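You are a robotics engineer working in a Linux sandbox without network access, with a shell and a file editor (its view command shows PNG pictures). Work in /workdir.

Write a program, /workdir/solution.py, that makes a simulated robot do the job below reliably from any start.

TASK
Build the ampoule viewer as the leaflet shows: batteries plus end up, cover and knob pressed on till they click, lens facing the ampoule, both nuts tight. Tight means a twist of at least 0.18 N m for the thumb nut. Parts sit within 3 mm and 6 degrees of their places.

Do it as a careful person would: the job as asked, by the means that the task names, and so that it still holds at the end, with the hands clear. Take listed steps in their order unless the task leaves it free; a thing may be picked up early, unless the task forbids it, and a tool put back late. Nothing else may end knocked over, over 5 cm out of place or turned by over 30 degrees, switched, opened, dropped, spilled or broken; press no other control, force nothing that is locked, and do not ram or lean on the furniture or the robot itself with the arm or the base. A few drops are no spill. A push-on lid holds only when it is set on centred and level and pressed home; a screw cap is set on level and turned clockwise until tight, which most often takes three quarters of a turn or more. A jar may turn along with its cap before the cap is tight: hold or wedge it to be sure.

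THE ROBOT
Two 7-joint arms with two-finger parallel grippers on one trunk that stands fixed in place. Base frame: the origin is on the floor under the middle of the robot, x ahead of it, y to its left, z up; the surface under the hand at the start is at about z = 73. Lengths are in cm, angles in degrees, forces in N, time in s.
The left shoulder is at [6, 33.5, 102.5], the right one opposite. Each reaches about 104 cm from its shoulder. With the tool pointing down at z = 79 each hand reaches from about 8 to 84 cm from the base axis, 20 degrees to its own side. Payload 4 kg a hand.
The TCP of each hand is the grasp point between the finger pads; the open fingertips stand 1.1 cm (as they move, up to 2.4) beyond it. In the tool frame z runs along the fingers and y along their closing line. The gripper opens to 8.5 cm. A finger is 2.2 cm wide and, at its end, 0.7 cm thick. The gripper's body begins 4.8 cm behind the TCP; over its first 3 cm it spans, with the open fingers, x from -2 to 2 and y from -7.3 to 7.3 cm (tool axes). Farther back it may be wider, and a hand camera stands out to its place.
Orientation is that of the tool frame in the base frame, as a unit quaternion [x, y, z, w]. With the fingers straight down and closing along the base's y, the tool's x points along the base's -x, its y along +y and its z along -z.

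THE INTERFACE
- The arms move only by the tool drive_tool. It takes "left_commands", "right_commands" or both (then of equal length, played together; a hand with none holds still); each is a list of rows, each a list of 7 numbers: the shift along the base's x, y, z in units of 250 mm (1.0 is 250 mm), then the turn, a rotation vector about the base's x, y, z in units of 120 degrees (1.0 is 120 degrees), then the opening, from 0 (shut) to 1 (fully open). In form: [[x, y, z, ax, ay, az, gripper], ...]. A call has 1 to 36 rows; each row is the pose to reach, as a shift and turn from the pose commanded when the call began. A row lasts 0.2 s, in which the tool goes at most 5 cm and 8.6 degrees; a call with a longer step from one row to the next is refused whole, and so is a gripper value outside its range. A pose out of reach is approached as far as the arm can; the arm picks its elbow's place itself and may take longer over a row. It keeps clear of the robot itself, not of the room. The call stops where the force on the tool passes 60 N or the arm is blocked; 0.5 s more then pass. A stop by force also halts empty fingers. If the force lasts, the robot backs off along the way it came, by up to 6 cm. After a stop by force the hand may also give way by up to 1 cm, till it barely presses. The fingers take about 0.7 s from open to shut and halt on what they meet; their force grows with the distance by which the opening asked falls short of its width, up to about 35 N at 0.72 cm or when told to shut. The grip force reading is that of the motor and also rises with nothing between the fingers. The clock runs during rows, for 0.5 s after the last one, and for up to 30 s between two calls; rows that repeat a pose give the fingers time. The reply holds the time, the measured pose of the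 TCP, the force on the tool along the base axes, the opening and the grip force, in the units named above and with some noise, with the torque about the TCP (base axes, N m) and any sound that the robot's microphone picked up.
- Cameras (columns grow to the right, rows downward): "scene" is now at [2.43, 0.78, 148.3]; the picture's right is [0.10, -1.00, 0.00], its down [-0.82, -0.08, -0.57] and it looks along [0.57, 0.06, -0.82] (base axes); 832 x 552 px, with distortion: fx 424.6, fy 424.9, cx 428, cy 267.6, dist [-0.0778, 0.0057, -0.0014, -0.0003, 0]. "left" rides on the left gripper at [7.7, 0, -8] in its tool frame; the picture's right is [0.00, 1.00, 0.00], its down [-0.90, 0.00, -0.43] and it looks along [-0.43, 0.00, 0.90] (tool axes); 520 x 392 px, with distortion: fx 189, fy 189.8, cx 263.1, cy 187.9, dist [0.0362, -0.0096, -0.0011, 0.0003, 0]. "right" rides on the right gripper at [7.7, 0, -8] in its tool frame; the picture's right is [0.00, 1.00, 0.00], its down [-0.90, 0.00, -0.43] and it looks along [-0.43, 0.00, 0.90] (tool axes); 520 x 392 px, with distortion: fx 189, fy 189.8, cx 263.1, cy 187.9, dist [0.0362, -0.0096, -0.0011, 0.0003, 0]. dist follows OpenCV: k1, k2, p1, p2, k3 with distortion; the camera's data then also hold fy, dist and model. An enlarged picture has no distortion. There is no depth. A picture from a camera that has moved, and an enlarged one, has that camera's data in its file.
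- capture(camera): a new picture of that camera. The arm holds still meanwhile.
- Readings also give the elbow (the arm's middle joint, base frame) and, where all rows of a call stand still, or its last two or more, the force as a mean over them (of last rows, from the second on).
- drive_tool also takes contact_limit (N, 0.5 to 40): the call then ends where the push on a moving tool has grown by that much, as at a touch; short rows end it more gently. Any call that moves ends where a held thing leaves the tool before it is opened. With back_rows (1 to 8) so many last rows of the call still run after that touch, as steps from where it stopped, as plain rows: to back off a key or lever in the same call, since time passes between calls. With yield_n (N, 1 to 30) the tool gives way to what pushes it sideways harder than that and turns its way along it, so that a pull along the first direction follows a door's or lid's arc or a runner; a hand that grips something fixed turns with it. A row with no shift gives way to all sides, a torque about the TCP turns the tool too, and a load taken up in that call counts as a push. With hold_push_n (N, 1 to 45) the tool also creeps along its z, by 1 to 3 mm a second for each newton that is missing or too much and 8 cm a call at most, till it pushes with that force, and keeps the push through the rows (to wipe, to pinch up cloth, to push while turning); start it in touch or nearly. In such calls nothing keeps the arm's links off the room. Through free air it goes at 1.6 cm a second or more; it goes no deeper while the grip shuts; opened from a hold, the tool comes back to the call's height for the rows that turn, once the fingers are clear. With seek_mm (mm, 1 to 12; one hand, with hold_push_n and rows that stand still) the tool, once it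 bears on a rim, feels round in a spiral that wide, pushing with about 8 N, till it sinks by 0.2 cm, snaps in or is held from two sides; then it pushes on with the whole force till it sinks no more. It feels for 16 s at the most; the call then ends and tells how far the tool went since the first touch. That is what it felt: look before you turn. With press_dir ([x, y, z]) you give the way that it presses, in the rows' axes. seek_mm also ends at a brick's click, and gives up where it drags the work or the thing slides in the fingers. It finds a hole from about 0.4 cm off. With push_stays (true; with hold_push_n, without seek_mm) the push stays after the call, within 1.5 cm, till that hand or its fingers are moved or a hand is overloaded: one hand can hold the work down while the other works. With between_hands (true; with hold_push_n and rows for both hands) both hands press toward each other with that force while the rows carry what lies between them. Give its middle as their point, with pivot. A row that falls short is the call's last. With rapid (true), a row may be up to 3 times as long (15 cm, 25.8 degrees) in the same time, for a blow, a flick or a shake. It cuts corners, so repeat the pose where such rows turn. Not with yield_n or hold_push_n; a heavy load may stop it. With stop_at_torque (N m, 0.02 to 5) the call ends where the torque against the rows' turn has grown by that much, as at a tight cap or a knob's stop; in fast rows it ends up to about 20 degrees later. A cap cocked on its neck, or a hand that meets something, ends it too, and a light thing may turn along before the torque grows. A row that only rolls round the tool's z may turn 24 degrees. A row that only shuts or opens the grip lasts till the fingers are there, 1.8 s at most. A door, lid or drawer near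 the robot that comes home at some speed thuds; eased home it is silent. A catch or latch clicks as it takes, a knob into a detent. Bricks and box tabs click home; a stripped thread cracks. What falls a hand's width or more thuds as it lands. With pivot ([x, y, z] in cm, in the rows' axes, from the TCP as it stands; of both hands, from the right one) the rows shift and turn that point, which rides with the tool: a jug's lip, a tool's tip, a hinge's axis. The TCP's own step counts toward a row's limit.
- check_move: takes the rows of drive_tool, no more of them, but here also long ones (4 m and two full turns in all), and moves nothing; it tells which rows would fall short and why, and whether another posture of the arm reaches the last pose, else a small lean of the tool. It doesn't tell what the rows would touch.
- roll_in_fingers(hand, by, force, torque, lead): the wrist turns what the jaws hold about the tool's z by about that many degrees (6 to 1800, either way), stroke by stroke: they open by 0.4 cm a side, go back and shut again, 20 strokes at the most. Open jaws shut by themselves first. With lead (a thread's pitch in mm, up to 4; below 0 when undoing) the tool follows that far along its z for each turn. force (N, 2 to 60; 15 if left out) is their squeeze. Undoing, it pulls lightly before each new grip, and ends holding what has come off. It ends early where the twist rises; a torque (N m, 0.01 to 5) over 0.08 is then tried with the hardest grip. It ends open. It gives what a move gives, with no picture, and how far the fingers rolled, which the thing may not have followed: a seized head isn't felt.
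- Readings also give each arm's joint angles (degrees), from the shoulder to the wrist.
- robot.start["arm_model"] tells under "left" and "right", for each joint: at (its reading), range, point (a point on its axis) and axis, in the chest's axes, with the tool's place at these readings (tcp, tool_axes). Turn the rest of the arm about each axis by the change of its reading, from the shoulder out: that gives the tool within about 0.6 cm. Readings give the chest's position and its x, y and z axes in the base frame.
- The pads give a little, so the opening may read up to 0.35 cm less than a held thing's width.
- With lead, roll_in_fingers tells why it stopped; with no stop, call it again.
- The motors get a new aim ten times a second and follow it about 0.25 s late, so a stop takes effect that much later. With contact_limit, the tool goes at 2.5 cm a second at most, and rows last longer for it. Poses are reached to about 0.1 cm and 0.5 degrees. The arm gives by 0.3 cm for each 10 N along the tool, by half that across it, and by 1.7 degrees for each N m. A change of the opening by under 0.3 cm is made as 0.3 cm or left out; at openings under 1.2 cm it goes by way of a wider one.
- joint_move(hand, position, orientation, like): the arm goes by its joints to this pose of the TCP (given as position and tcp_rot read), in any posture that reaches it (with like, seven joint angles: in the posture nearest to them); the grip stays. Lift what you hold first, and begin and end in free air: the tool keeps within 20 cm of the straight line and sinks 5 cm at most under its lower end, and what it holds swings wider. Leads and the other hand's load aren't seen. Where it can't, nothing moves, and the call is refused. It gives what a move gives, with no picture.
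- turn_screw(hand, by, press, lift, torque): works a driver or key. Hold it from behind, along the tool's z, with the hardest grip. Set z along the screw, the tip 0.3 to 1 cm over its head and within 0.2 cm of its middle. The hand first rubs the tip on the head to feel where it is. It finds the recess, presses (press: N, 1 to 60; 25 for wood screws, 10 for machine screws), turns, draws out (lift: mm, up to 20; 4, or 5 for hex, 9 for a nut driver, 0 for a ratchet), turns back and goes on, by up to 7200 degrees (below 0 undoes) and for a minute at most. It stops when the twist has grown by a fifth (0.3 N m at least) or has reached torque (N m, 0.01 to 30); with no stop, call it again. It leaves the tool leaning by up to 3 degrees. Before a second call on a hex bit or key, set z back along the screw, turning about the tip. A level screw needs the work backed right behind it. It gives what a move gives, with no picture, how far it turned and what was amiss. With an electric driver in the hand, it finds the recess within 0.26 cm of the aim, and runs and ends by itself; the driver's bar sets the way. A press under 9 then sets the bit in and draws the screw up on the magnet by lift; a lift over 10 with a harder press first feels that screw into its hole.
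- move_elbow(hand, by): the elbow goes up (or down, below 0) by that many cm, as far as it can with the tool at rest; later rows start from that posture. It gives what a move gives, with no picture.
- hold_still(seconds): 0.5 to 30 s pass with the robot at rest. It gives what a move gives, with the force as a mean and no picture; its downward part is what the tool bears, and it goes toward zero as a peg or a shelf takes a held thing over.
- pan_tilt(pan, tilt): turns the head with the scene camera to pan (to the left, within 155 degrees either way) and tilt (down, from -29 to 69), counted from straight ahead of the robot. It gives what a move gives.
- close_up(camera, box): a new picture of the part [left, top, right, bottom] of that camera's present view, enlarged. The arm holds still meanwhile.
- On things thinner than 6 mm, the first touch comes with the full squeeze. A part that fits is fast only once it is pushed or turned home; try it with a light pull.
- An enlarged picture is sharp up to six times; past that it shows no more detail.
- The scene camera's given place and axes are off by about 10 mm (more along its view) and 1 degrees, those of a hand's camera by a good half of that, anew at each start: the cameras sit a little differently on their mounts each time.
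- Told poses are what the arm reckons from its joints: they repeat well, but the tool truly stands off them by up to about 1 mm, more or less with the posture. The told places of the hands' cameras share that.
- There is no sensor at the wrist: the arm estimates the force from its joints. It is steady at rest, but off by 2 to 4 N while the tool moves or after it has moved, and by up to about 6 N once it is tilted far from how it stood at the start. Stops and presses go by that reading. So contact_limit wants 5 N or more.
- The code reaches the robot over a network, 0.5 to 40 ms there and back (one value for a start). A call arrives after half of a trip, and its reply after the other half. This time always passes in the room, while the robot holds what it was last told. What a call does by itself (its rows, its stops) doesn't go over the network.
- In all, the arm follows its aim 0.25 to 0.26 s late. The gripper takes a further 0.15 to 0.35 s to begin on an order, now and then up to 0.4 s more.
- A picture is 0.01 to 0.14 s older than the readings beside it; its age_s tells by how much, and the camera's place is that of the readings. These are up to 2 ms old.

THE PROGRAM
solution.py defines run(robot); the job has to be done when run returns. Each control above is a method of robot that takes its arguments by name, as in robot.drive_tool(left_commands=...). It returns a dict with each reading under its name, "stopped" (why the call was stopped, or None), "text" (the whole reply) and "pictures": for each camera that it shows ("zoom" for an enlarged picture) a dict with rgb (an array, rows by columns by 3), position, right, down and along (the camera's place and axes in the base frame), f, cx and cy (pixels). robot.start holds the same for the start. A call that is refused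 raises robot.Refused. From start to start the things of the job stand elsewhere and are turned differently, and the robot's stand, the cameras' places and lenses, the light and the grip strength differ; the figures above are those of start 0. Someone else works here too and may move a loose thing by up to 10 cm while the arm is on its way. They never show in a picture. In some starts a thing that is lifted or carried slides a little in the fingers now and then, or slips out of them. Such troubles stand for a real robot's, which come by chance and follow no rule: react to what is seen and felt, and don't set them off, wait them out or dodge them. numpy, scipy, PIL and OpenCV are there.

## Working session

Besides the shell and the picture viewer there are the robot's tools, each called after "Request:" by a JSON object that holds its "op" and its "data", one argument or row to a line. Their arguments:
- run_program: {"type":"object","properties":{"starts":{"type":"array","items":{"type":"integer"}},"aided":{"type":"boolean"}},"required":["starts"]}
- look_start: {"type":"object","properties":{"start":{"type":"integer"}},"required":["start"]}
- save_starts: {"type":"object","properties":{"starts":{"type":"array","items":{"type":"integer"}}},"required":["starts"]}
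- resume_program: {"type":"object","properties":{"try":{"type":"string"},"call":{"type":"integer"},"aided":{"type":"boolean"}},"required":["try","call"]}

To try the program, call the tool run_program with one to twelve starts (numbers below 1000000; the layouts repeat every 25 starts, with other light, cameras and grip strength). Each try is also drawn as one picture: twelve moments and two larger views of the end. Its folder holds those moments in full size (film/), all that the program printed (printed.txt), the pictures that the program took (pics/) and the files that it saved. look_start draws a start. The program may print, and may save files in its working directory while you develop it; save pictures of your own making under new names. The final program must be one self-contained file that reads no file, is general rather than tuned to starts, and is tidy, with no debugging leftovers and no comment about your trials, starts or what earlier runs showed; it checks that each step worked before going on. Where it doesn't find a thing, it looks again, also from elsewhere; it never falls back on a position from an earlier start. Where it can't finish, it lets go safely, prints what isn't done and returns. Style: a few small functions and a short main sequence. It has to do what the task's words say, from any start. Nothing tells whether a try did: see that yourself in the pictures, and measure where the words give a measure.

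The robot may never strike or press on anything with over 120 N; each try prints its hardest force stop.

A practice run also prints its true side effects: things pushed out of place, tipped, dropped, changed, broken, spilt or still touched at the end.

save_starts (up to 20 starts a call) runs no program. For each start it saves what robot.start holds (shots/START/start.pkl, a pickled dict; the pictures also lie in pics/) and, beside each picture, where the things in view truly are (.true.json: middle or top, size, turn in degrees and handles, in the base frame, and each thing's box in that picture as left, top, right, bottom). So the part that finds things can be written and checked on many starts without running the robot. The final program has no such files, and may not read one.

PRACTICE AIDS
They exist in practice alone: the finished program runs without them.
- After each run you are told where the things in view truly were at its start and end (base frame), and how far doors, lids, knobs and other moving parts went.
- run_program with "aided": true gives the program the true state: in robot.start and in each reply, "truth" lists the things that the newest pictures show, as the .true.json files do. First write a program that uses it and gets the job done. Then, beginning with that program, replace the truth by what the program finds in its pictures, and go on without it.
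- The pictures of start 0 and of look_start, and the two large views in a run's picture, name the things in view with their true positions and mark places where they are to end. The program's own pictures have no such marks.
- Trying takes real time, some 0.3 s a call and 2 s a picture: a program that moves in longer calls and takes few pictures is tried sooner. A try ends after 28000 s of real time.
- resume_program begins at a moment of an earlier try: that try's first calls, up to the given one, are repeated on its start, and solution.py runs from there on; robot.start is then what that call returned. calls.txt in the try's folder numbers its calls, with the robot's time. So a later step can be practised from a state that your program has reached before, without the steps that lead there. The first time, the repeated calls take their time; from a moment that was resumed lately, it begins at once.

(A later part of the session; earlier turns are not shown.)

View /workdir/m1.png

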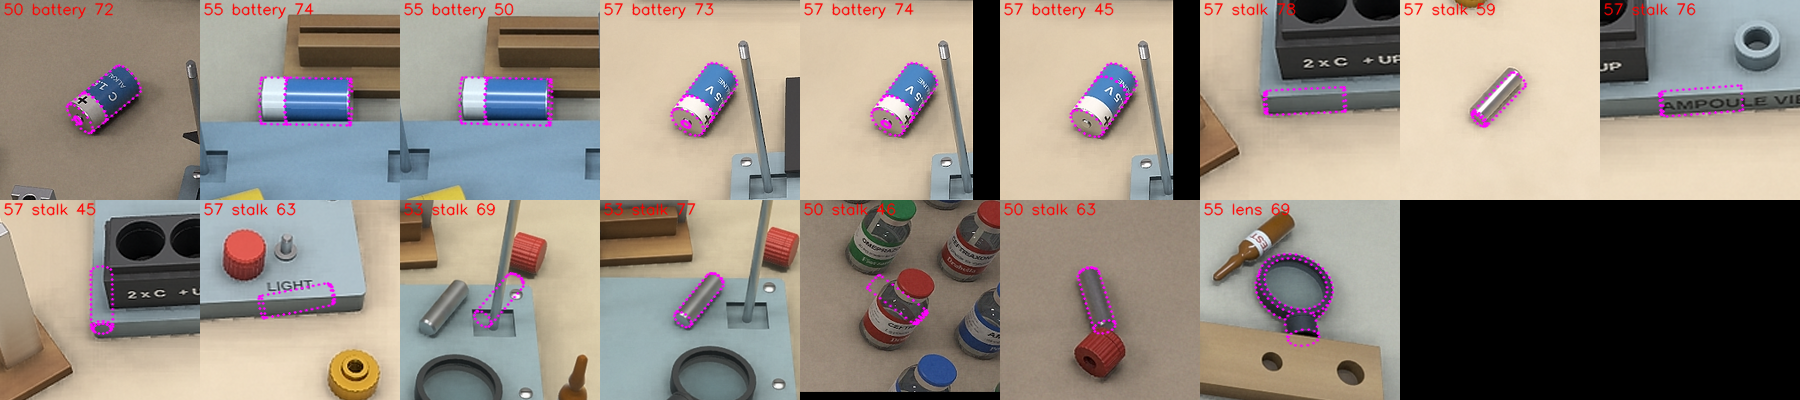

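```bash
cd /workdir && wc -l src/*.py && cat build.py && cat hook.py && cat l.sh v.sh
```

```text
  162 src/a_geom.py
  107 src/b_parts.py
  201 src/c_view.py
  126 src/c_wfind.py
  204 src/d_arm.py
  142 src/e_bench.py
   96 src/f_plan.py
  359 src/g_job.py
 1397 total
import glob,sys
src=''.join(open(f).read() for f in sorted(glob.glob('/workdir/src/*.py')))
if sys.argv[1:]==['final']:
    src=''.join(l for l in src.splitlines(True) if '#DBG' not in l)
else:
    src+=''.join(open(f).read() for f in sys.argv[1:])+open('/workdir/hook.py').read()
open('/workdir/solution.py','w').write(src)
compile(src,'solution.py','exec')


import time as _time, pickle as _pickle, traceback as _tb
np.set_printoptions(precision=3, suppress=True, linewidth=200)
_N = [0]
def LOG(*a):
    with open('log.txt', 'a') as f:
        print(f'[{_N[0]}]', *[round(float(x), 3) if isinstance(x, (float, np.floating)) else x for x in a], file=f)
def SHOW(T):
    e = Rotation.from_matrix(T[:3, :3]).as_euler('ZYX', degrees=True)
    return '(%.2f %.2f %.2f | %.1f %.1f %.1f)' % (*T[:3, 3], *e)
_K = [0]
def KEEP(view, shape, text, k=''):
    im = np.ascontiguousarray(view.rgb.astype(np.uint8)[:, :, ::-1])
    P, D = outline(shape, view.eye, 7 / view.scale(shape[0].at[:3, 3]), view.blockers)
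    for u in view.project(P):
        if abs(u).max() < 5000: cv2.circle(im, tuple(np.round(u * 16).astype(int).tolist()), 10, (255, 0, 255), -1, cv2.LINE_AA, 4)
    cv2.putText(im, f'{_N[0]} {text}', (3, 16), 0, .6, (0, 0, 255), 2, cv2.LINE_AA)
    cv2.imwrite(f'k{_N[0]:03d}{k}_{text.replace(" ", "_")}.jpg', im)
    _pickle.dump(dict(told=view.told, pose=view.pose, f=view.f, centre=view.centre, rgb=view.rgb.astype(np.uint8), table=view.table, blockers=[tuple(p) for p in view.blockers], shape=[tuple(p) for p in shape]), open(f'k{_N[0]:03d}{k}.pkl', 'wb'))
class _Spy:
    def __init__(s, r): s._r = r; s.start = r.start; s.Refused = r.Refused; s.truth = r.start.get('truth')
    def __getattr__(s, n):
        def f(**k):
            t = _time.time(); r = getattr(s._r, n)(**k); _N[0] += 1
            if 'truth' in r: s.truth = r['truth']
            if n not in ('close_up', 'capture'):
                h = k.get('hand') or ('left' if 'left_commands' in k else 'right')
                rows = k.get(h + '_commands')
                std = ('time_s', 'left', 'right', 'chest', 'head')
                extra = ' / '.join(l for l in r.get('text', '').split('\n') if not l.startswith(std))
                LOG('  .', n[:5], h[0], {a: b for a, b in k.items() if 'commands' not in a and a != 'hand'} or '', f'{len(rows)}r' if rows else '', 't', r.get('time_s'), r.get(h + '_position'), 'F', r.get(h + '_wrist_force'), 'w', r.get(h + '_width'), r.get(h + '_finger_force'), 'j7', r.get(h + '_joint angles', [0])[-1], extra)
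            return r
        return f
_run = run
def run(robot):
    t = _time.time()
    try:
        _run(_Spy(robot))
    except Exception:
        LOG(_tb.format_exc()[-700:])
    finally:
        LOG('real time', _time.time() - t, 'cpu', _time.process_time())
#!/bin/bash
# l.sh run [all]: the log without (or with) the robot's calls
for f in /workdir/runs/$1*/log.txt; do echo "== $f"; if [ -z "$2" ]; then grep -v "  \. " $f | cut -c1-${W:-230}; else cut -c1-${W:-260} $f; fi; done
#!/bin/bash
# v.sh run from to : the full log between two calls, shortened
W=400 ./l.sh $1 all | awk -F'[][]' -v a=$2 -v b=$3 '($2>=a && $2<=b)' | grep -v "aim error" | sed "s/; the commanded pose.*//; s/the force on the tool changed by as much as was asked/TOUCH/; s/'contact_limit'/cl/; s/ (left hand)//; s/ (right hand)//; s/  \. drive//" | cut -c1-${W:-190}
```

```bash
cd /workdir && cat src/a_geom.py src/b_parts.py
```

```text
from collections import namedtuple
from contextlib import suppress
from functools import lru_cache

import cv2
import numpy as np
from scipy.optimize import least_squares
from scipy.spatial.transform import Rotation


# ---------------------------------------------------------------- frames (4 x 4, cm, degrees)

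def frame(x=0.0, y=0.0, z=0.0, yaw=0.0, pitch=0.0, roll=0.0):
    T = np.eye(4)
    T[:3, :3] = Rotation.from_euler('ZYX', [yaw, pitch, roll], degrees=True).as_matrix()
    T[:3, 3] = x, y, z
    return T


def nudge(step):
    """The frame of a shift and a rotation vector (radians)."""
    T = frame(*step[:3])
    T[:3, :3] = Rotation.from_rotvec(step[3:]).as_matrix()
    return T


def step_of(T):
    return np.r_[T[:3, 3], Rotation.from_matrix(T[:3, :3]).as_rotvec()]


def inv(T):
    return np.linalg.inv(T)


def apply(T, points):
    return np.asarray(points) @ T[:3, :3].T + T[:3, 3]


def norm(v):
    return np.linalg.norm(v, axis=-1)


def yaw_of(T):
    return np.degrees(np.arctan2(-T[0, 1], T[1, 1]))


def tilt_of(T):
    return np.degrees(np.arccos(np.clip(T[2, 2], -1, 1)))


# ---------------------------------------------------------------- shapes

Piece = namedtuple('Piece', 'round at half colour solid drawn')


def box(size_x, size_y, low, high, colour=None, x=0.0, y=0.0, drawn=True):
    half = np.array([size_x, size_y, high - low]) / 2
    return Piece(False, frame(x, y, (low + high) / 2), half, colour, high > low, drawn)


def rod(diameter, low, high, colour=None, x=0.0, y=0.0, drawn=True):
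    return box(diameter, diameter, low, high, colour, x, y, drawn)._replace(round=True)


def hole(diameter, z, x=0.0, y=0.0):
    return rod(diameter, z, z, x=x, y=y)


def placed(shape, T):
    return [piece._replace(at=T @ piece.at) for piece in shape]


def spread(half, gap):
    count = max(1, round(2 * half / gap))
    return (np.arange(count) + 0.5) / count * 2 * half - half


def piece_edges(piece, eye, gap):
    """Points and directions of the edges that face an eye, all in the piece's own frame."""
    half, axes, lines = piece.half, np.eye(3), []
    if piece.round:
        angle = spread(np.pi, min(gap / half[0], 0.5))
        out = np.c_[np.cos(angle), np.sin(angle), 0 * angle]
        for end in () if piece.drawn == 'sides' else (1, -1) if piece.solid else (1,):
            seen = (end * eye[2] > half[2]) | (piece.solid & (out @ eye > half[0]))
            lines.append(((out * half[0] + end * half[2] * axes[2])[seen], np.cross(axes[2], out)[seen]))
        if piece.solid and norm(eye[:2]) > half[0]:
            along = spread(half[2], gap)[:, None] * axes[2]
            for side in (1, -1):
                a = np.arctan2(eye[1], eye[0]) + side * np.arccos(half[0] / norm(eye[:2]))
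                lines.append((along + half[0] * np.array([np.cos(a), np.sin(a), 0]), 0 * along + axes[2]))
    else:
        for k, i, j in ((0, 1, 2), (1, 0, 2), (2, 0, 1))[:3 if piece.solid else 2]:
            along = spread(half[k], gap)[:, None] * axes[k]
            for a, b in ((1, 1), (-1, 1), (1, -1), (-1, -1))[:4 if piece.solid else 2]:
                if b * eye[j] > half[j] or (piece.solid and a * eye[i] > half[i]):
                    lines.append((along + a * half[i] * axes[i] + b * half[j] * axes[j], 0 * along + axes[k]))
    lines.append((np.zeros((0, 3)),) * 2)
    return np.vstack([line[0] for line in lines]), np.vstack([line[1] for line in lines])


def entry(piece, eye, points, slack=0.0):
    """Where the rays from an eye (0) to points (1) enter a solid piece; infinite where they miss."""
    back = inv(piece.at)
    start = apply(back, eye)
    ray = apply(back, points) - start + 1e-9
    half = np.maximum(piece.half + slack, 1e-3)
    ends = (np.array([-half, half]) - start)[:, None] / ray
    near, far = ends.min(0).max(1), ends.max(0).min(1)
    if piece.round:
        square = (ray[:, :2] ** 2).sum(1)
        middle = -ray[:, :2] @ start[:2] / square
        rest = middle ** 2 - (start[:2] @ start[:2] - half[0] ** 2) / square
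        chord = np.sign(rest) * np.sqrt(np.abs(rest))
        near, far = np.maximum(near, middle - chord), np.minimum(far, middle + chord)
    return np.where((near < far) & (near > 0), near, np.inf)


def hidden(solids, eye, points, slack):
    mask = np.zeros(len(points), bool)
    for piece in solids:
        if piece.solid:
            mask |= entry(piece, eye, points, slack) < 1
    return mask


def outline(shape, eye, gap, others=()):
    """Points and directions of the edges of a placed shape that an eye sees past the other solids."""
    points, ways = [], []
    for piece in shape:
        if piece.drawn:
            p, d = piece_edges(piece, apply(inv(piece.at), eye), gap)
            points.append(apply(piece.at, p))
            ways.append(d @ piece.at[:3, :3].T)
    points, ways = np.vstack(points), np.vstack(ways)
    seen = ~hidden(shape, eye, points, -0.02) & ~hidden(others, eye, points, 0.04)
    return points[seen], ways[seen]


def distance(piece, points):
    """From points to a piece, negative inside it."""
    p = np.abs(apply(inv(piece.at), points))
    q = np.stack([norm(p[..., :2]), p[..., 2]], -1) - piece.half[1:] if piece.round else p - piece.half
    return norm(np.maximum(q, 0)) + np.minimum(q.max(-1), 0)


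def corners(shape, margin=0.0):
    signs = np.array(list(np.ndindex(2, 2, 2))) * 2 - 1
    return np.vstack([apply(piece.at, signs * (piece.half + margin)) for piece in shape])


def bulk(shape):
    return max(shape, key=lambda piece: piece.half.prod())


def skin(piece, gap):
    """Points all over a piece's surface."""
    p = np.stack(np.meshgrid(*[np.linspace(-1, 1, int(2 * half / gap) + 2) for half in piece.half]), -1).reshape(-1, 3)
    p = p[np.abs(p).max(1) == 1]
    if piece.round:
        p[:, :2] *= (np.abs(p[:, :2]).max(1) / (norm(p[:, :2]) + 1e-9))[:, None]
    return apply(piece.at, p * piece.half)


# ---------------------------------------------------------------- the things of the job

TABLE = 73.0
PLATE = TABLE + 1.6
PITCH = 11.0        # from rod to rod
ROD_TOP = 13.4      # above the plate

# The base's frame: on the plate at the middle rod, x away from the battery box, y along the rods.
BASE = [box(15, 27, -1.6, 0, 'plate', x=-4.5),
        *[box(2.12, 2.52, 0, 0, y=k * PITCH) for k in (-1, 0, 1)],
        *[rod(0.6, -0.3, ROD_TOP - 0.2 - (k == 0) * 1.1, y=k * PITCH) for k in (-1, 0, 1)],
        rod(0.5, 0, 0.6, x=-5.2),
        rod(2.16, 0, 1.15, x=-9.8), hole(1.27, 1.15, x=-9.8),
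        rod(1.2, 0, 0.2, x=-9, y=-9.5), rod(0.6, 0.2, 1.3, x=-9, y=-9.5),
        box(4.2, 7.2, 0, 2.8, 'black', x=-9, y=8.8), box(3.44, 6.42, 2.8, 3.6, 'black', x=-9, y=8.8),
        hole(2.76, 3.6, x=-9, y=7.3), hole(2.76, 3.6, x=-9, y=10.3)]


def turned(piece, **angles):
    return piece._replace(at=piece.at @ frame(**angles))


def socket(piece):
    return turned(piece, roll=180)


POST = [box(2.38, 1.98, 0, 11.2, 'pale'), box(2.36, 1.96, 11.19, 11.2, 'steel', drawn=False), hole(0.72, 11.2),
        *[box(0.5, 0.46, 11.2, 11.2, x=0.95 * side) for side in (1, -1)],
        *[turned(box(11.2, 0.46, 5.6, 5.6, x=1.19 * side), pitch=90 * side) for side in (1, -1)]]
BAR = [box(26, 5, 0, 1.6, 'teal'), *[hole(0.7, 1.6, x=k * PITCH, y=0.7) for k in (-1, 0, 1)]]
BATTERY = [rod(2.53, 0, 3.43, 'blue'), rod(2.53, 3.43, 4.8), rod(2.4, 4.8, 4.85, 'steel', drawn=False), hole(0.64, 5.0),
           rod(2.4, -0.01, 0, 'steel', drawn=False)]
LENS = [rod(2.0, 0, 1.4, 'black'), turned(rod(4.95, 3.52, 4.52, 'black'), roll=90),
        turned(rod(4.2, 3.51, 4.53, drawn=False), roll=90), turned(rod(2.6, 3.5, 4.54, 'clear', drawn=False), roll=90),
        *[turned(hole(4.2, 4.02, y=0.51 * side), roll=-90 * side) for side in (1, -1)]]
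AMPOULE = [rod(1.61, 0.03, 2.52, 'amber'), rod(1.62, 2.52, 3.75), rod(1.61, 3.75, 4.4, 'amber', drawn='sides'),
           rod(0.8, 4.4, 6.1, 'amber', drawn=False), rod(0.63, 6.1, 7.2, 'amber', drawn='sides'), hole(0.3, 7.5)]
VIAL = [rod(3.0, 0.1, 3.3, 'label'), rod(3.0, 3.3, 5.0, 'label', drawn=False), rod(2.3, 5.45, 5.75, 'cap')]
POST_RACK = [box(4.2, 5.4, -0.8, 0, 'wood', drawn=False), rod(0.5, 0, 3.5, drawn=False)]
PANEL_RACK = [box(10, 5, -0.75, 0.05, 'wood', drawn=False), box(7.95, 1.9, 0.05, 1.75, 'wood')]

# A thing in one of the ways in which it rests. Its shape; how many there are; the angle after which it looks the same
# again (0: round); what it stands in, how high, and how far it may lean there about its x; how readily it is believed.
# If it has fallen over: the kind that it becomes when it is tipped back, and its own frame in the frame of that one.
Kind = namedtuple('Kind', 'name shape count period stand rise sway odds righted', defaults=([], 0, 0, 1, None))
KINDS = {kind.name: kind for kind in (
    Kind('base', BASE, 1, 360, [], PLATE - TABLE),
    Kind('black panel', [box(9.45, 0.3, 0, 10.7, 'black')], 1, 180, PANEL_RACK, 0.75, 2),
    Kind('white panel', [box(9.45, 0.3, 0, 10.7, 'steel')], 1, 180, PANEL_RACK, 0.75, 2),
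    Kind('post', POST, 3, 180, POST_RACK, 0.8),
    Kind('bar', BAR, 1, 360),
    Kind('block', [box(16, 4.44, 0, 2, 'wood'), hole(1.3, 2), rod(1.1, 2, 2.9, x=-6)], 1, 360),
    Kind('cover', [box(7.16, 4.18, 0.06, 2.8, 'black'), socket(box(6.5, 3.5, 0.06, 0.06))], 1, 180),
    Kind('vial', VIAL, 12, 0),
    Kind('battery', BATTERY, 2, 0),
    Kind('cup', [rod(3.17, 0.08, 2.85, 'yellow'), hole(1.93, 2.85), socket(hole(0.6, 0.08))], 1, 0),
    Kind('nut', [rod(2.5, 0.42, 1.54, 'yellow'), hole(0.65, 1.54), rod(1.4, 0, 0.42), socket(hole(0.65, 0))], 2, 0),
    Kind('knob', [rod(2.14, 0.12, 1.77, 'red'), socket(hole(0.7, 0.12))], 1, 0),
    Kind('ampoule', AMPOULE, 1, 0, [rod(3.6, -0.4, 1.6, 'wood', drawn=False)], 0.4),
    Kind('lens', LENS, 1, 180),
    Kind('stalk', [rod(1.2, 0.18, 3.92, 'pale'), rod(1.0, 4.03, 4.04, 'steel')], 1, 0))}


def bare(kind):
    return kind._replace(stand=[], rise=0, sway=0, odds=0.75 if kind.stand else kind.odds)


def fallen(name, yaw, *pitches):
    """The kinds that a part becomes as it tips over toward its `yaw` side, by each of some angles in turn."""
    upright = kind = bare(KINDS[name])
    before = np.eye(4)
    for pitch in pitches:
        rest = frame(pitch=pitch) @ frame(yaw=yaw)
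        points = np.vstack([skin(piece, 0.2) for piece in placed(upright.shape, rest)])
        rest = frame(*-bulk(placed(upright.shape, rest)).at[:2, 3], -points[:, 2].min()) @ rest
        shape = [p._replace(colour=None) if p.half[2] < 0.05 and pitch < 180 else p for p in placed(upright.shape, rest)]
        footprint = box(*np.ptp(points, axis=0)[:2], 0, 0, x=np.mean(np.quantile(corners(shape)[:, 0], (0, 1))), drawn=False)
        period = upright.period if pitch == 180 else 180 if name in ('post', 'stalk') else 360
        kind = upright._replace(shape=[footprint] + shape, period=period, odds=0.88, righted=(kind, before @ inv(rest)))
        before = rest
        yield kind


# The other ways in which a part may rest once it has left its first place.
STRAYS = [bare(KINDS['post']), bare(KINDS['ampoule']), *fallen('post', 0, 90), *fallen('post', 90, 90),
          *fallen('stalk', 0, 90), *fallen('ampoule', 0, 90), *fallen('lens', 90, 96), *fallen('lens', 0, 112),
          *fallen('cover', 90, 90), *(kind for name in ('battery', 'cup', 'nut', 'knob', 'cover') for kind in fallen(name, 0, 90, 180))]

# The tints that count as a colour: from (red, blue, brightness) to (red, blue, brightness).
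COLOURS = {
    'amber': [(0.2, -0.75, -1.6, 0.5, -0.28, -0.5)],
    'black': [(-0.18, 0.0, -3, 0.03, 0.22, -0.65)],
    'blue': [(-0.42, 0.17, -1.3, -0.12, 0.5, -0.3), (-0.62, 0.3, -0.9, -0.3, 0.52, -0.15)],
    'clear': [(-2, -2, -0.75, 2, 2, 1)],
    'pale': [(-0.2, -0.12, -0.95, 0.1, 0.2, 0.6)],
    'plate': [(-0.26, 0.11, -0.7, -0.15, 0.24, 0.2)],
    'red': [(0.45, -0.18, -1.5, 1.2, 0.18, 0)],
    'steel': [(-0.12, 0.06, -0.7, 0.0, 0.18, 0.6)],
    'table': [(-0.04, -0.1, -0.8, 0.06, 0.03, 0.3), (-0.08, 0, 0.09, 0, 0.1, 0.4)],
    'teal': [(-0.8, -0.03, -1.2, -0.38, 0.2, -0.2)],
    'wood': [(0.11, -0.36, -1.3, 0.3, -0.11, 0)],
    'yellow': [(-0.05, -1.4, -1.4, 0.3, -0.45, 0.2)]}
COLOURS['cap'] = COLOURS['red'] + [(-1.1, -0.5, -1.1, -0.5, -0.15, 0), (-0.8, 0.4, -1, -0.35, 0.9, 0.1)]
COLOURS['label'] = COLOURS['cap'] + COLOURS['black'] + COLOURS['steel'] + COLOURS['clear']
COLOURS['ground'] = COLOURS['table'] + COLOURS['plate'] + COLOURS['wood']
```

```bash
cd /workdir && cat src/c_view.py src/c_wfind.py
```

```text
# ---------------------------------------------------------------- pictures and fitting

STILL = np.zeros((1, 3))      # a list of shifts that holds no other than none


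class View:
    """One picture with its camera. `told` is the camera's given frame, `fix` the correction of its mount.
    A hand's camera is `near`: it shows faint edges well, but colours in the hand's own shade."""

    def __init__(self, picture, fix=np.eye(4), table=None, near=False):
        self.told = np.eye(4)
        axes = np.column_stack([picture['right'], picture['down'], picture['along']])
        self.told[:3, :3], self.told[:3, 3] = Rotation.from_matrix(axes).as_matrix(), picture['position']
        self.f, self.centre = picture['f'], np.array([picture['cx'], picture['cy']])
        self.rgb = np.asarray(picture['rgb'], np.float32)
        if 'dist' in picture:
            given = np.array([[self.f, 0, self.centre[0]], [0, picture['fy'], self.centre[1]], [0, 0, 1]])
            wanted = given.copy()
            wanted[1, 1] = self.f
            self.rgb = cv2.undistort(self.rgb, given, np.array(picture['dist']), None, wanted)
        self.size = np.array(self.rgb.shape[1::-1])
        self.table, self.near = table, near
        self.blockers, self.blurs, self.masks = [], {}, {}
        self.mount(fix)

    def mount(self, fix):
        self.pose = self.told @ fix
        self.eye, self.back = self.pose[:3, 3], inv(self.pose)

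    def project(self, points):
        p = apply(self.back, points)
        return self.centre + self.f * p[..., :2] / np.maximum(p[..., 2:], 0.1)

    def on_level(self, pixels, z):
        ray = np.c_[(pixels - self.centre) / self.f, np.ones(len(pixels))] @ self.pose[:3, :3].T
        return self.eye + ray * (z - self.eye[2]) / np.minimum(ray[:, 2:], -1e-3)

    def inside(self, pixels, border=3):
        return ((pixels > border) & (pixels < self.size - 1 - border)).all(-1)

    def scale(self, point):
        """Pixels to the centimetre at a point."""
        return self.f / max(apply(self.back, point)[2], 1)

    def blurred(self, sigma):
        sigma = round(2 * sigma) / 2
        if sigma not in self.blurs:
            self.blurs[sigma] = cv2.GaussianBlur(self.rgb, (0, 0), sigma)
        return self.blurs[sigma]

    def mask(self, colour):
        """How well each pixel has a colour, by its red and blue against green and its brightness against the table's."""
        if colour not in self.masks:
            red, green, blue = cv2.split(np.log((self.blurred(1) + 12) / np.float32(self.table + 12)))
            tint = np.dstack([red - green, blue - green, (red + green + blue) / 3])
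            misses = [(np.maximum(np.float32(r[:3]) - tint, tint - np.float32(r[3:])) * np.float32([25, 25, 6])).max(2)
                      for r in COLOURS[colour]]
            self.masks[colour] = np.clip(1 - np.min(misses, 0) / (4 if self.near else 1), 0, 1)
        return self.masks[colour]

    def normals(self, points, ways):
        """The directions across some edges in the picture, and how long each bit of edge looks (up to 1)."""
        d = self.project(points + 0.01 * ways) - self.project(points)
        return np.c_[-d[:, 1], d[:, 0]] / (norm(d)[:, None] + 1e-9), np.minimum(norm(d) / np.quantile(norm(d), 0.9), 1)


def sample(image, pixels):
    pixels = pixels.astype(np.float32)
    return cv2.remap(image, pixels[..., 0], pixels[..., 1], cv2.INTER_LINEAR, borderMode=cv2.BORDER_REPLICATE)


def edge_gaps(view, shape, reach, others=()):
    """For the shape's edges: points, pixels per cm of their motion, pixels to the picture's edge, weights."""
    middle = shape[0].at[:3, 3]
    gap = max(5 / view.scale(middle), 0.06)
    points, ways = outline(shape, view.eye, gap, [*view.blockers, *others])
    keep = view.inside(view.project(points))
    points, ways = points[keep], ways[keep]
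    if not len(points):
        return points, points, np.zeros(0), np.zeros(0)
    pixels, (normal, length) = view.project(points), view.normals(points, ways)
    reach = max(reach * view.scale(middle), 2.0)
    stride = max(1.0, reach / 10)
    offsets = np.arange(-np.ceil(reach / stride) - 2, np.ceil(reach / stride) + 3) * stride
    line = pixels[:, None] + offsets[:, None] * normal[:, None]
    image = view.blurred(min(0.8 * stride, 3))
    profile = sum(sample(image, line + k * normal[:, None, ::-1] * [1, -1]) for k in (-2, 0, 2)) / 3
    slope = norm(profile[:, 2:] - profile[:, :-2])
    before, here, after = slope[:, :-2], slope[:, 1:-1], slope[:, 2:]
    contrast = here / (norm(profile[:, 2:-2]) + 40)
    merit = np.sqrt(contrast) * ((here >= before) & (here > after)) * np.exp(-(offsets[2:-2] / reach) ** 2)
    best = (np.arange(len(points)), merit.argmax(1))
    shift = 0.5 * (after - before)[best] / np.maximum((2 * here - before - after)[best], 1e-6)
    weight = length * np.clip(contrast[best] / 0.06 - 0.25, 0, 1) * (merit[best] > 0)
    lever = np.stack([((view.project(points + 0.01 * a) - pixels) * normal).sum(1) for a in np.eye(3)], 1) / 0.01
    gaps = offsets[2:-2][best[1]] + stride * np.clip(shift, -0.5, 0.5)
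    usual = np.quantile(np.abs(gaps[weight > 0]), 0.6) if weight.any() else 0
    return points, lever, gaps, weight / (1 + (gaps / max(2.5 * usual, 0.25 * reach, 0.8)) ** 2) ** 2


def rows_for(T, points, lever):
    """How the edges move in the picture as the frame T is nudged."""
    local = lever @ T[:3, :3]
    return np.c_[local, np.cross(apply(inv(T), points), local)]


def fit(views, shape, T, spreads, reach=0.5, others=(), fix_spreads=None, prior=None):
    """The frame at which a shape's edges meet those of the pictures, held near `prior` by `spreads` (cm, degrees).
    With fix_spreads the mount of the views' camera is fitted too."""
    prior = T if prior is None else prior
    sigmas = np.r_[spreads, np.zeros(6) if fix_spreads is None else fix_spreads] * np.tile([1, 1, 1] + [np.pi / 180] * 3, 2)
    stiff = np.maximum(sigmas, 1e-6) ** -2
    fix = inv(views[0].told) @ views[0].pose
    for span in [*np.geomspace(reach, 0.06, 6 + int(6 * reach)), 0.06, 0.06]:
        hessian = np.diag(stiff)
        pull = -stiff * np.r_[step_of(inv(prior) @ T), step_of(fix) * (fix_spreads is not None)]
        for view in views:
            points, lever, gaps, weight = edge_gaps(view, placed(shape, T), span, others)
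            rows = np.c_[rows_for(T, points, lever), -rows_for(view.pose, points, lever)]
            hessian += 0.25 * (rows.T * weight) @ rows
            pull += 0.25 * (rows.T * weight) @ gaps
        step = np.linalg.solve(hessian, pull)
        T = T @ nudge(step[:6])
        if fix_spreads is not None:
            fix = fix @ nudge(step[6:])
            for view in views:
                view.mount(fix)
    return T


def edge_score(view, shape, shifts, tolerance, others=(), faint=False):
    """For each shift of a placed shape: how much of its outline lies within `tolerance` cm of an edge (0 to 1).
    With `faint`, an edge counts by how much it stands out from the picture on either side of it."""
    def contrast(off):
        a, b = (sample(image, pixels + (off + side) * width * across) for side in (1, -1))
        return norm(a - b) / (norm(a + b) / 2 + 40)

    scale = view.scale(shape[0].at[:3, 3])
    points, ways = outline(shape, view.eye, max(2 * tolerance, 3 / scale), [*view.blockers, *others])
    if len(points) < 6:
        return np.zeros(len(shifts))
    points, ways = points[::1 + len(points) // 200], ways[::1 + len(points) // 200]
    width = max(tolerance * scale, 1.2)
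    across, length = view.normals(points, ways)
    pixels, image = view.project(points + shifts[:, None]), view.blurred(0.6 * width)
    seen = view.inside(pixels) * length
    edged = np.tanh(contrast(0) / (0.03 + contrast(4) + contrast(-4) if faint else 0.12)) ** 2
    return (edged * seen).sum(1) / np.maximum(seen.sum(1), 0.6 * length.sum())


def agreement(views, shape, others=()):
    """How closely a placed shape's outline lies on the edges of some views (0 to 1)."""
    return np.mean([edge_score(view, shape, STILL, 0.04, others)[0] for view in views])


def grid(radius, gap):
    x, y = np.meshgrid(*[np.arange(-radius, radius + 1e-6, gap)] * 2)
    return np.c_[x.ravel(), y.ravel(), 0 * x.ravel()]


def snap(view, shape, T, radius, turns=(0,), tolerance=0.25, others=()):
    """The level shift and turn of the frame T that lays a shape's outline best on the picture's edges."""
    shifts = grid(radius, tolerance)
    scores = np.array([edge_score(view, placed(shape, T @ frame(yaw=turn)), shifts, tolerance, others) for turn in turns])
    turn, shift = np.unravel_index(scores.argmax(), scores.shape)
    return frame(*shifts[shift]) @ T @ frame(yaw=turns[turn])


def surface(view, shape, others=(), count=9):
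    """Points on the coloured faces of a placed shape that the view shows, and the name of each one's colour."""
    points, names = [], []
    for piece in shape:
        if piece.colour:
            slack = -min(0.15, 0.3 * piece.half.max())
            outer = view.project(corners([piece]))
            u, v = np.meshgrid(*np.linspace(outer.min(0), outer.max(0), count + 2)[1:-1].T)
            far = apply(view.pose, 200 * np.c_[(np.c_[u.ravel(), v.ravel()] - view.centre) / view.f, np.ones(u.size)])
            reach = entry(piece, view.eye, far)
            hit = np.isfinite(entry(piece, view.eye, far, slack))
            hit &= ~(np.min([entry(p, view.eye, far) for p in shape if p.solid], 0) < reach - 1e-6)
            points += list(view.eye + (far[hit] - view.eye) * reach[hit, None])
            names += [piece.colour] * hit.sum()
    points = np.reshape(points, (-1, 3))
    seen = ~hidden([*view.blockers, *others], view.eye, points, 0.04)
    return points[seen], np.array(names, str)[seen]


def match(view, shape, others):
    """How well a placed shape's outline and colours lie on those of a view (0 to 1)."""
    return agreement([view], shape, others) * colour_score(view, *surface(view, shape, others), STILL)[0]


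def table_colour(picture):
    view = View(picture)
    pixels = view.project(grid(24, 0.5) * [1, 1.8, 1] + [54, 0, TABLE])
    colours = sample(view.rgb, pixels[view.inside(pixels)][None])[0]
    lit = norm(colours) > 0.8 * np.median(norm(colours))
    plain = lit & (colours.max(1) < 250) & (colours[:, 0] > colours[:, 2])
    return np.median(colours[plain if plain.sum() > 100 else lit], 0)


# ---------------------------------------------------------------- finding things

SURE = 0.3      # the least rating of a thing that is really there
PLAIN = 0.35    # the same from close by
CLEAR = 0.45    # a rating that leaves little doubt


class Thing:
    def __init__(self, kind, pose):
        self.name, self.kind, self.pose, self.rating = kind.name, kind, pose, 1.0

    @property
    def shape(self):
        return placed(self.kind.shape + self.kind.stand, self.pose)

    @property
    def stand(self):
        return placed(self.kind.stand, self.pose)

    @property
    def place(self):
        return self.pose[:3, 3]

    def covers(self, other):
        middle = apply(other.pose, corners(other.kind.shape).mean(0))
        return other.name != 'base' and any(distance(p, middle) < 0.4 for p in placed(self.kind.shape, self.pose) if p.solid)

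    def overlaps(self, other):
        return self.covers(other) or other.covers(self)


def alike(kind, pose, step=15):
    """The frames in which a thing of a kind looks as it does at a pose."""
    return [pose @ frame(yaw=turn) for turn in range(0, 360, kind.period or step)]


def colour_score(view, points, names, shifts):
    """For each shift of some points: how well the picture has their colours there (0 to 1)."""
    score = np.full(len(shifts), float(len(points) > 0))
    for name in set(names):
        pixels = view.project(points[names == name] + shifts[:, None])
        seen = view.inside(pixels)
        share = (sample(view.mask(name), pixels) * seen).sum(1) / np.maximum(seen.sum(1), 0.6 * seen.shape[1])
        score *= np.minimum(1.15 * share, 1) ** 0.75
    return score


def surroundings(view, shape, others):
    """Points on the ground round a placed shape that the view shows."""
    angle = spread(np.pi, 0.25)
    ring = np.c_[np.cos(angle), np.sin(angle), 0 * angle]
    ring /= (norm(ring) if shape[0].round else np.abs(ring).max(1))[:, None]
    points = apply(shape[0].at, ring * (shape[0].half + 0.6) - [0, 0, shape[0].half[2] - 0.4])
    return points[~hidden([*shape, *view.blockers, *others], view.eye, points, 0.2)]


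def likeness(view, shape, shifts, tolerance, others=(), faint=False):
    """For each shift of a placed shape: how well its colours, its outline and its surroundings agree with a view."""
    score = colour_score(view, *surface(view, shape, others, 6), shifts)
    good = score > 0.2
    score[~good] = 0
    if good.any():
        ring = surroundings(view, shape, others)
        ground = colour_score(view, ring, np.full(len(ring), 'ground'), shifts[good]) if len(ring) else 0.7
        score[good] *= edge_score(view, shape, shifts[good], tolerance, others, faint) * (0.3 + 0.7 * ground)
    return score


def rate(view, thing, others):
    """How well a view shows a thing. Colours that the other things explain count for little."""
    points, names = surface(view, placed(thing.kind.shape, thing.pose), others, 6)
    shares = [np.mean(hidden([p for p in others if p.colour and set(COLOURS[p.colour]) & set(COLOURS[name])],
                             view.eye, view.eye + 3 * (points[names == name] - view.eye), 0.15)) for name in set(names)]
    odds = thing.kind.odds * (1 - 0.8 * max(shares, default=0) ** 2)
    return odds * likeness(view, thing.shape, STILL, 0.06, others, view.near)[0]


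def refine(view, thing, others):
    """Fit a resting thing to a view, either way round where its ends differ little, and rate it."""
    options = []
    if thing.kind.righted and thing.kind.period:
        thing.pose = snap(view, thing.kind.shape, thing.pose, 0.72, range(0, thing.kind.period, 8), 0.12, others)
    for flip in range(0, thing.kind.period or 1, 180):
        thing.pose = fit([view], thing.kind.shape + thing.kind.stand, thing.pose @ frame(yaw=flip),
                         [0.5, 0.5, 0, 0, 0, 8 * bool(thing.kind.period)], 0.4, others)
        options.append((rate(view, thing, others), thing.pose))
    thing.rating, thing.pose = max(options, key=lambda option: option[0])
    return thing


def search(view, kind, places, others=(), most=2, tolerance=0.3):
    """The likeliest things of a kind that rest on the given places of the ground."""
    middle, rise, radius = np.r_[places.mean(0)[:2], TABLE], [0, 0, kind.rise], kind.shape[0].half[:2].max()
    turns, found = np.arange(0, kind.period or 1, min(np.degrees(4 * tolerance / radius), 15)), []
    scores = np.array([likeness(view, Thing(kind, frame(*middle + rise, turn)).shape, places - middle, tolerance) for turn in turns])
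    while len(found) < most and scores.max() > 0.2:
        turn, place = np.unravel_index(scores.argmax(), scores.shape)
        scores[:, norm(places - places[place]) < max(radius, 1.5)] = 0
        found.append(refine(view, Thing(kind, frame(*places[place] + rise, turns[turn])), others))
    return found


def solids(things):
    return [piece for thing in things for piece in thing.shape if piece.solid]


def discover(searches, known, disproved):
    """The things besides the known ones that some views show; each search is a kind, a view and the places to try."""
    def lacking(kind):
        return kind.count - sum(thing.name == kind.name for thing in things)

    things = list(known)
    found = [(thing, view) for kind, view, places in searches if lacking(kind)
             for thing in search(view, kind, places, solids(known), lacking(kind) + 4)
             if not any(other.kind is kind and thing.overlaps(other) for other in disproved)]
    found.sort(key=lambda option: (list(KINDS).index(option[0].name), -option[0].rating))
    for least in (0.8, 0.6, CLEAR, SURE):
        for thing, view in found:
            if thing.rating > least and lacking(thing.kind) and not any(map(thing.overlaps, things)):
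                thing.rating = rate(view, thing, solids(things))
                things += [thing] * bool(thing.rating > least)
    REJ[:] = [t for t, v in found if not any(map(t.overlaps, things)) and setattr(t, 'rating', rate(v, t, solids(things))) is None]  #DBG
    return things[len(known):]
REJ = []  #DBG
```

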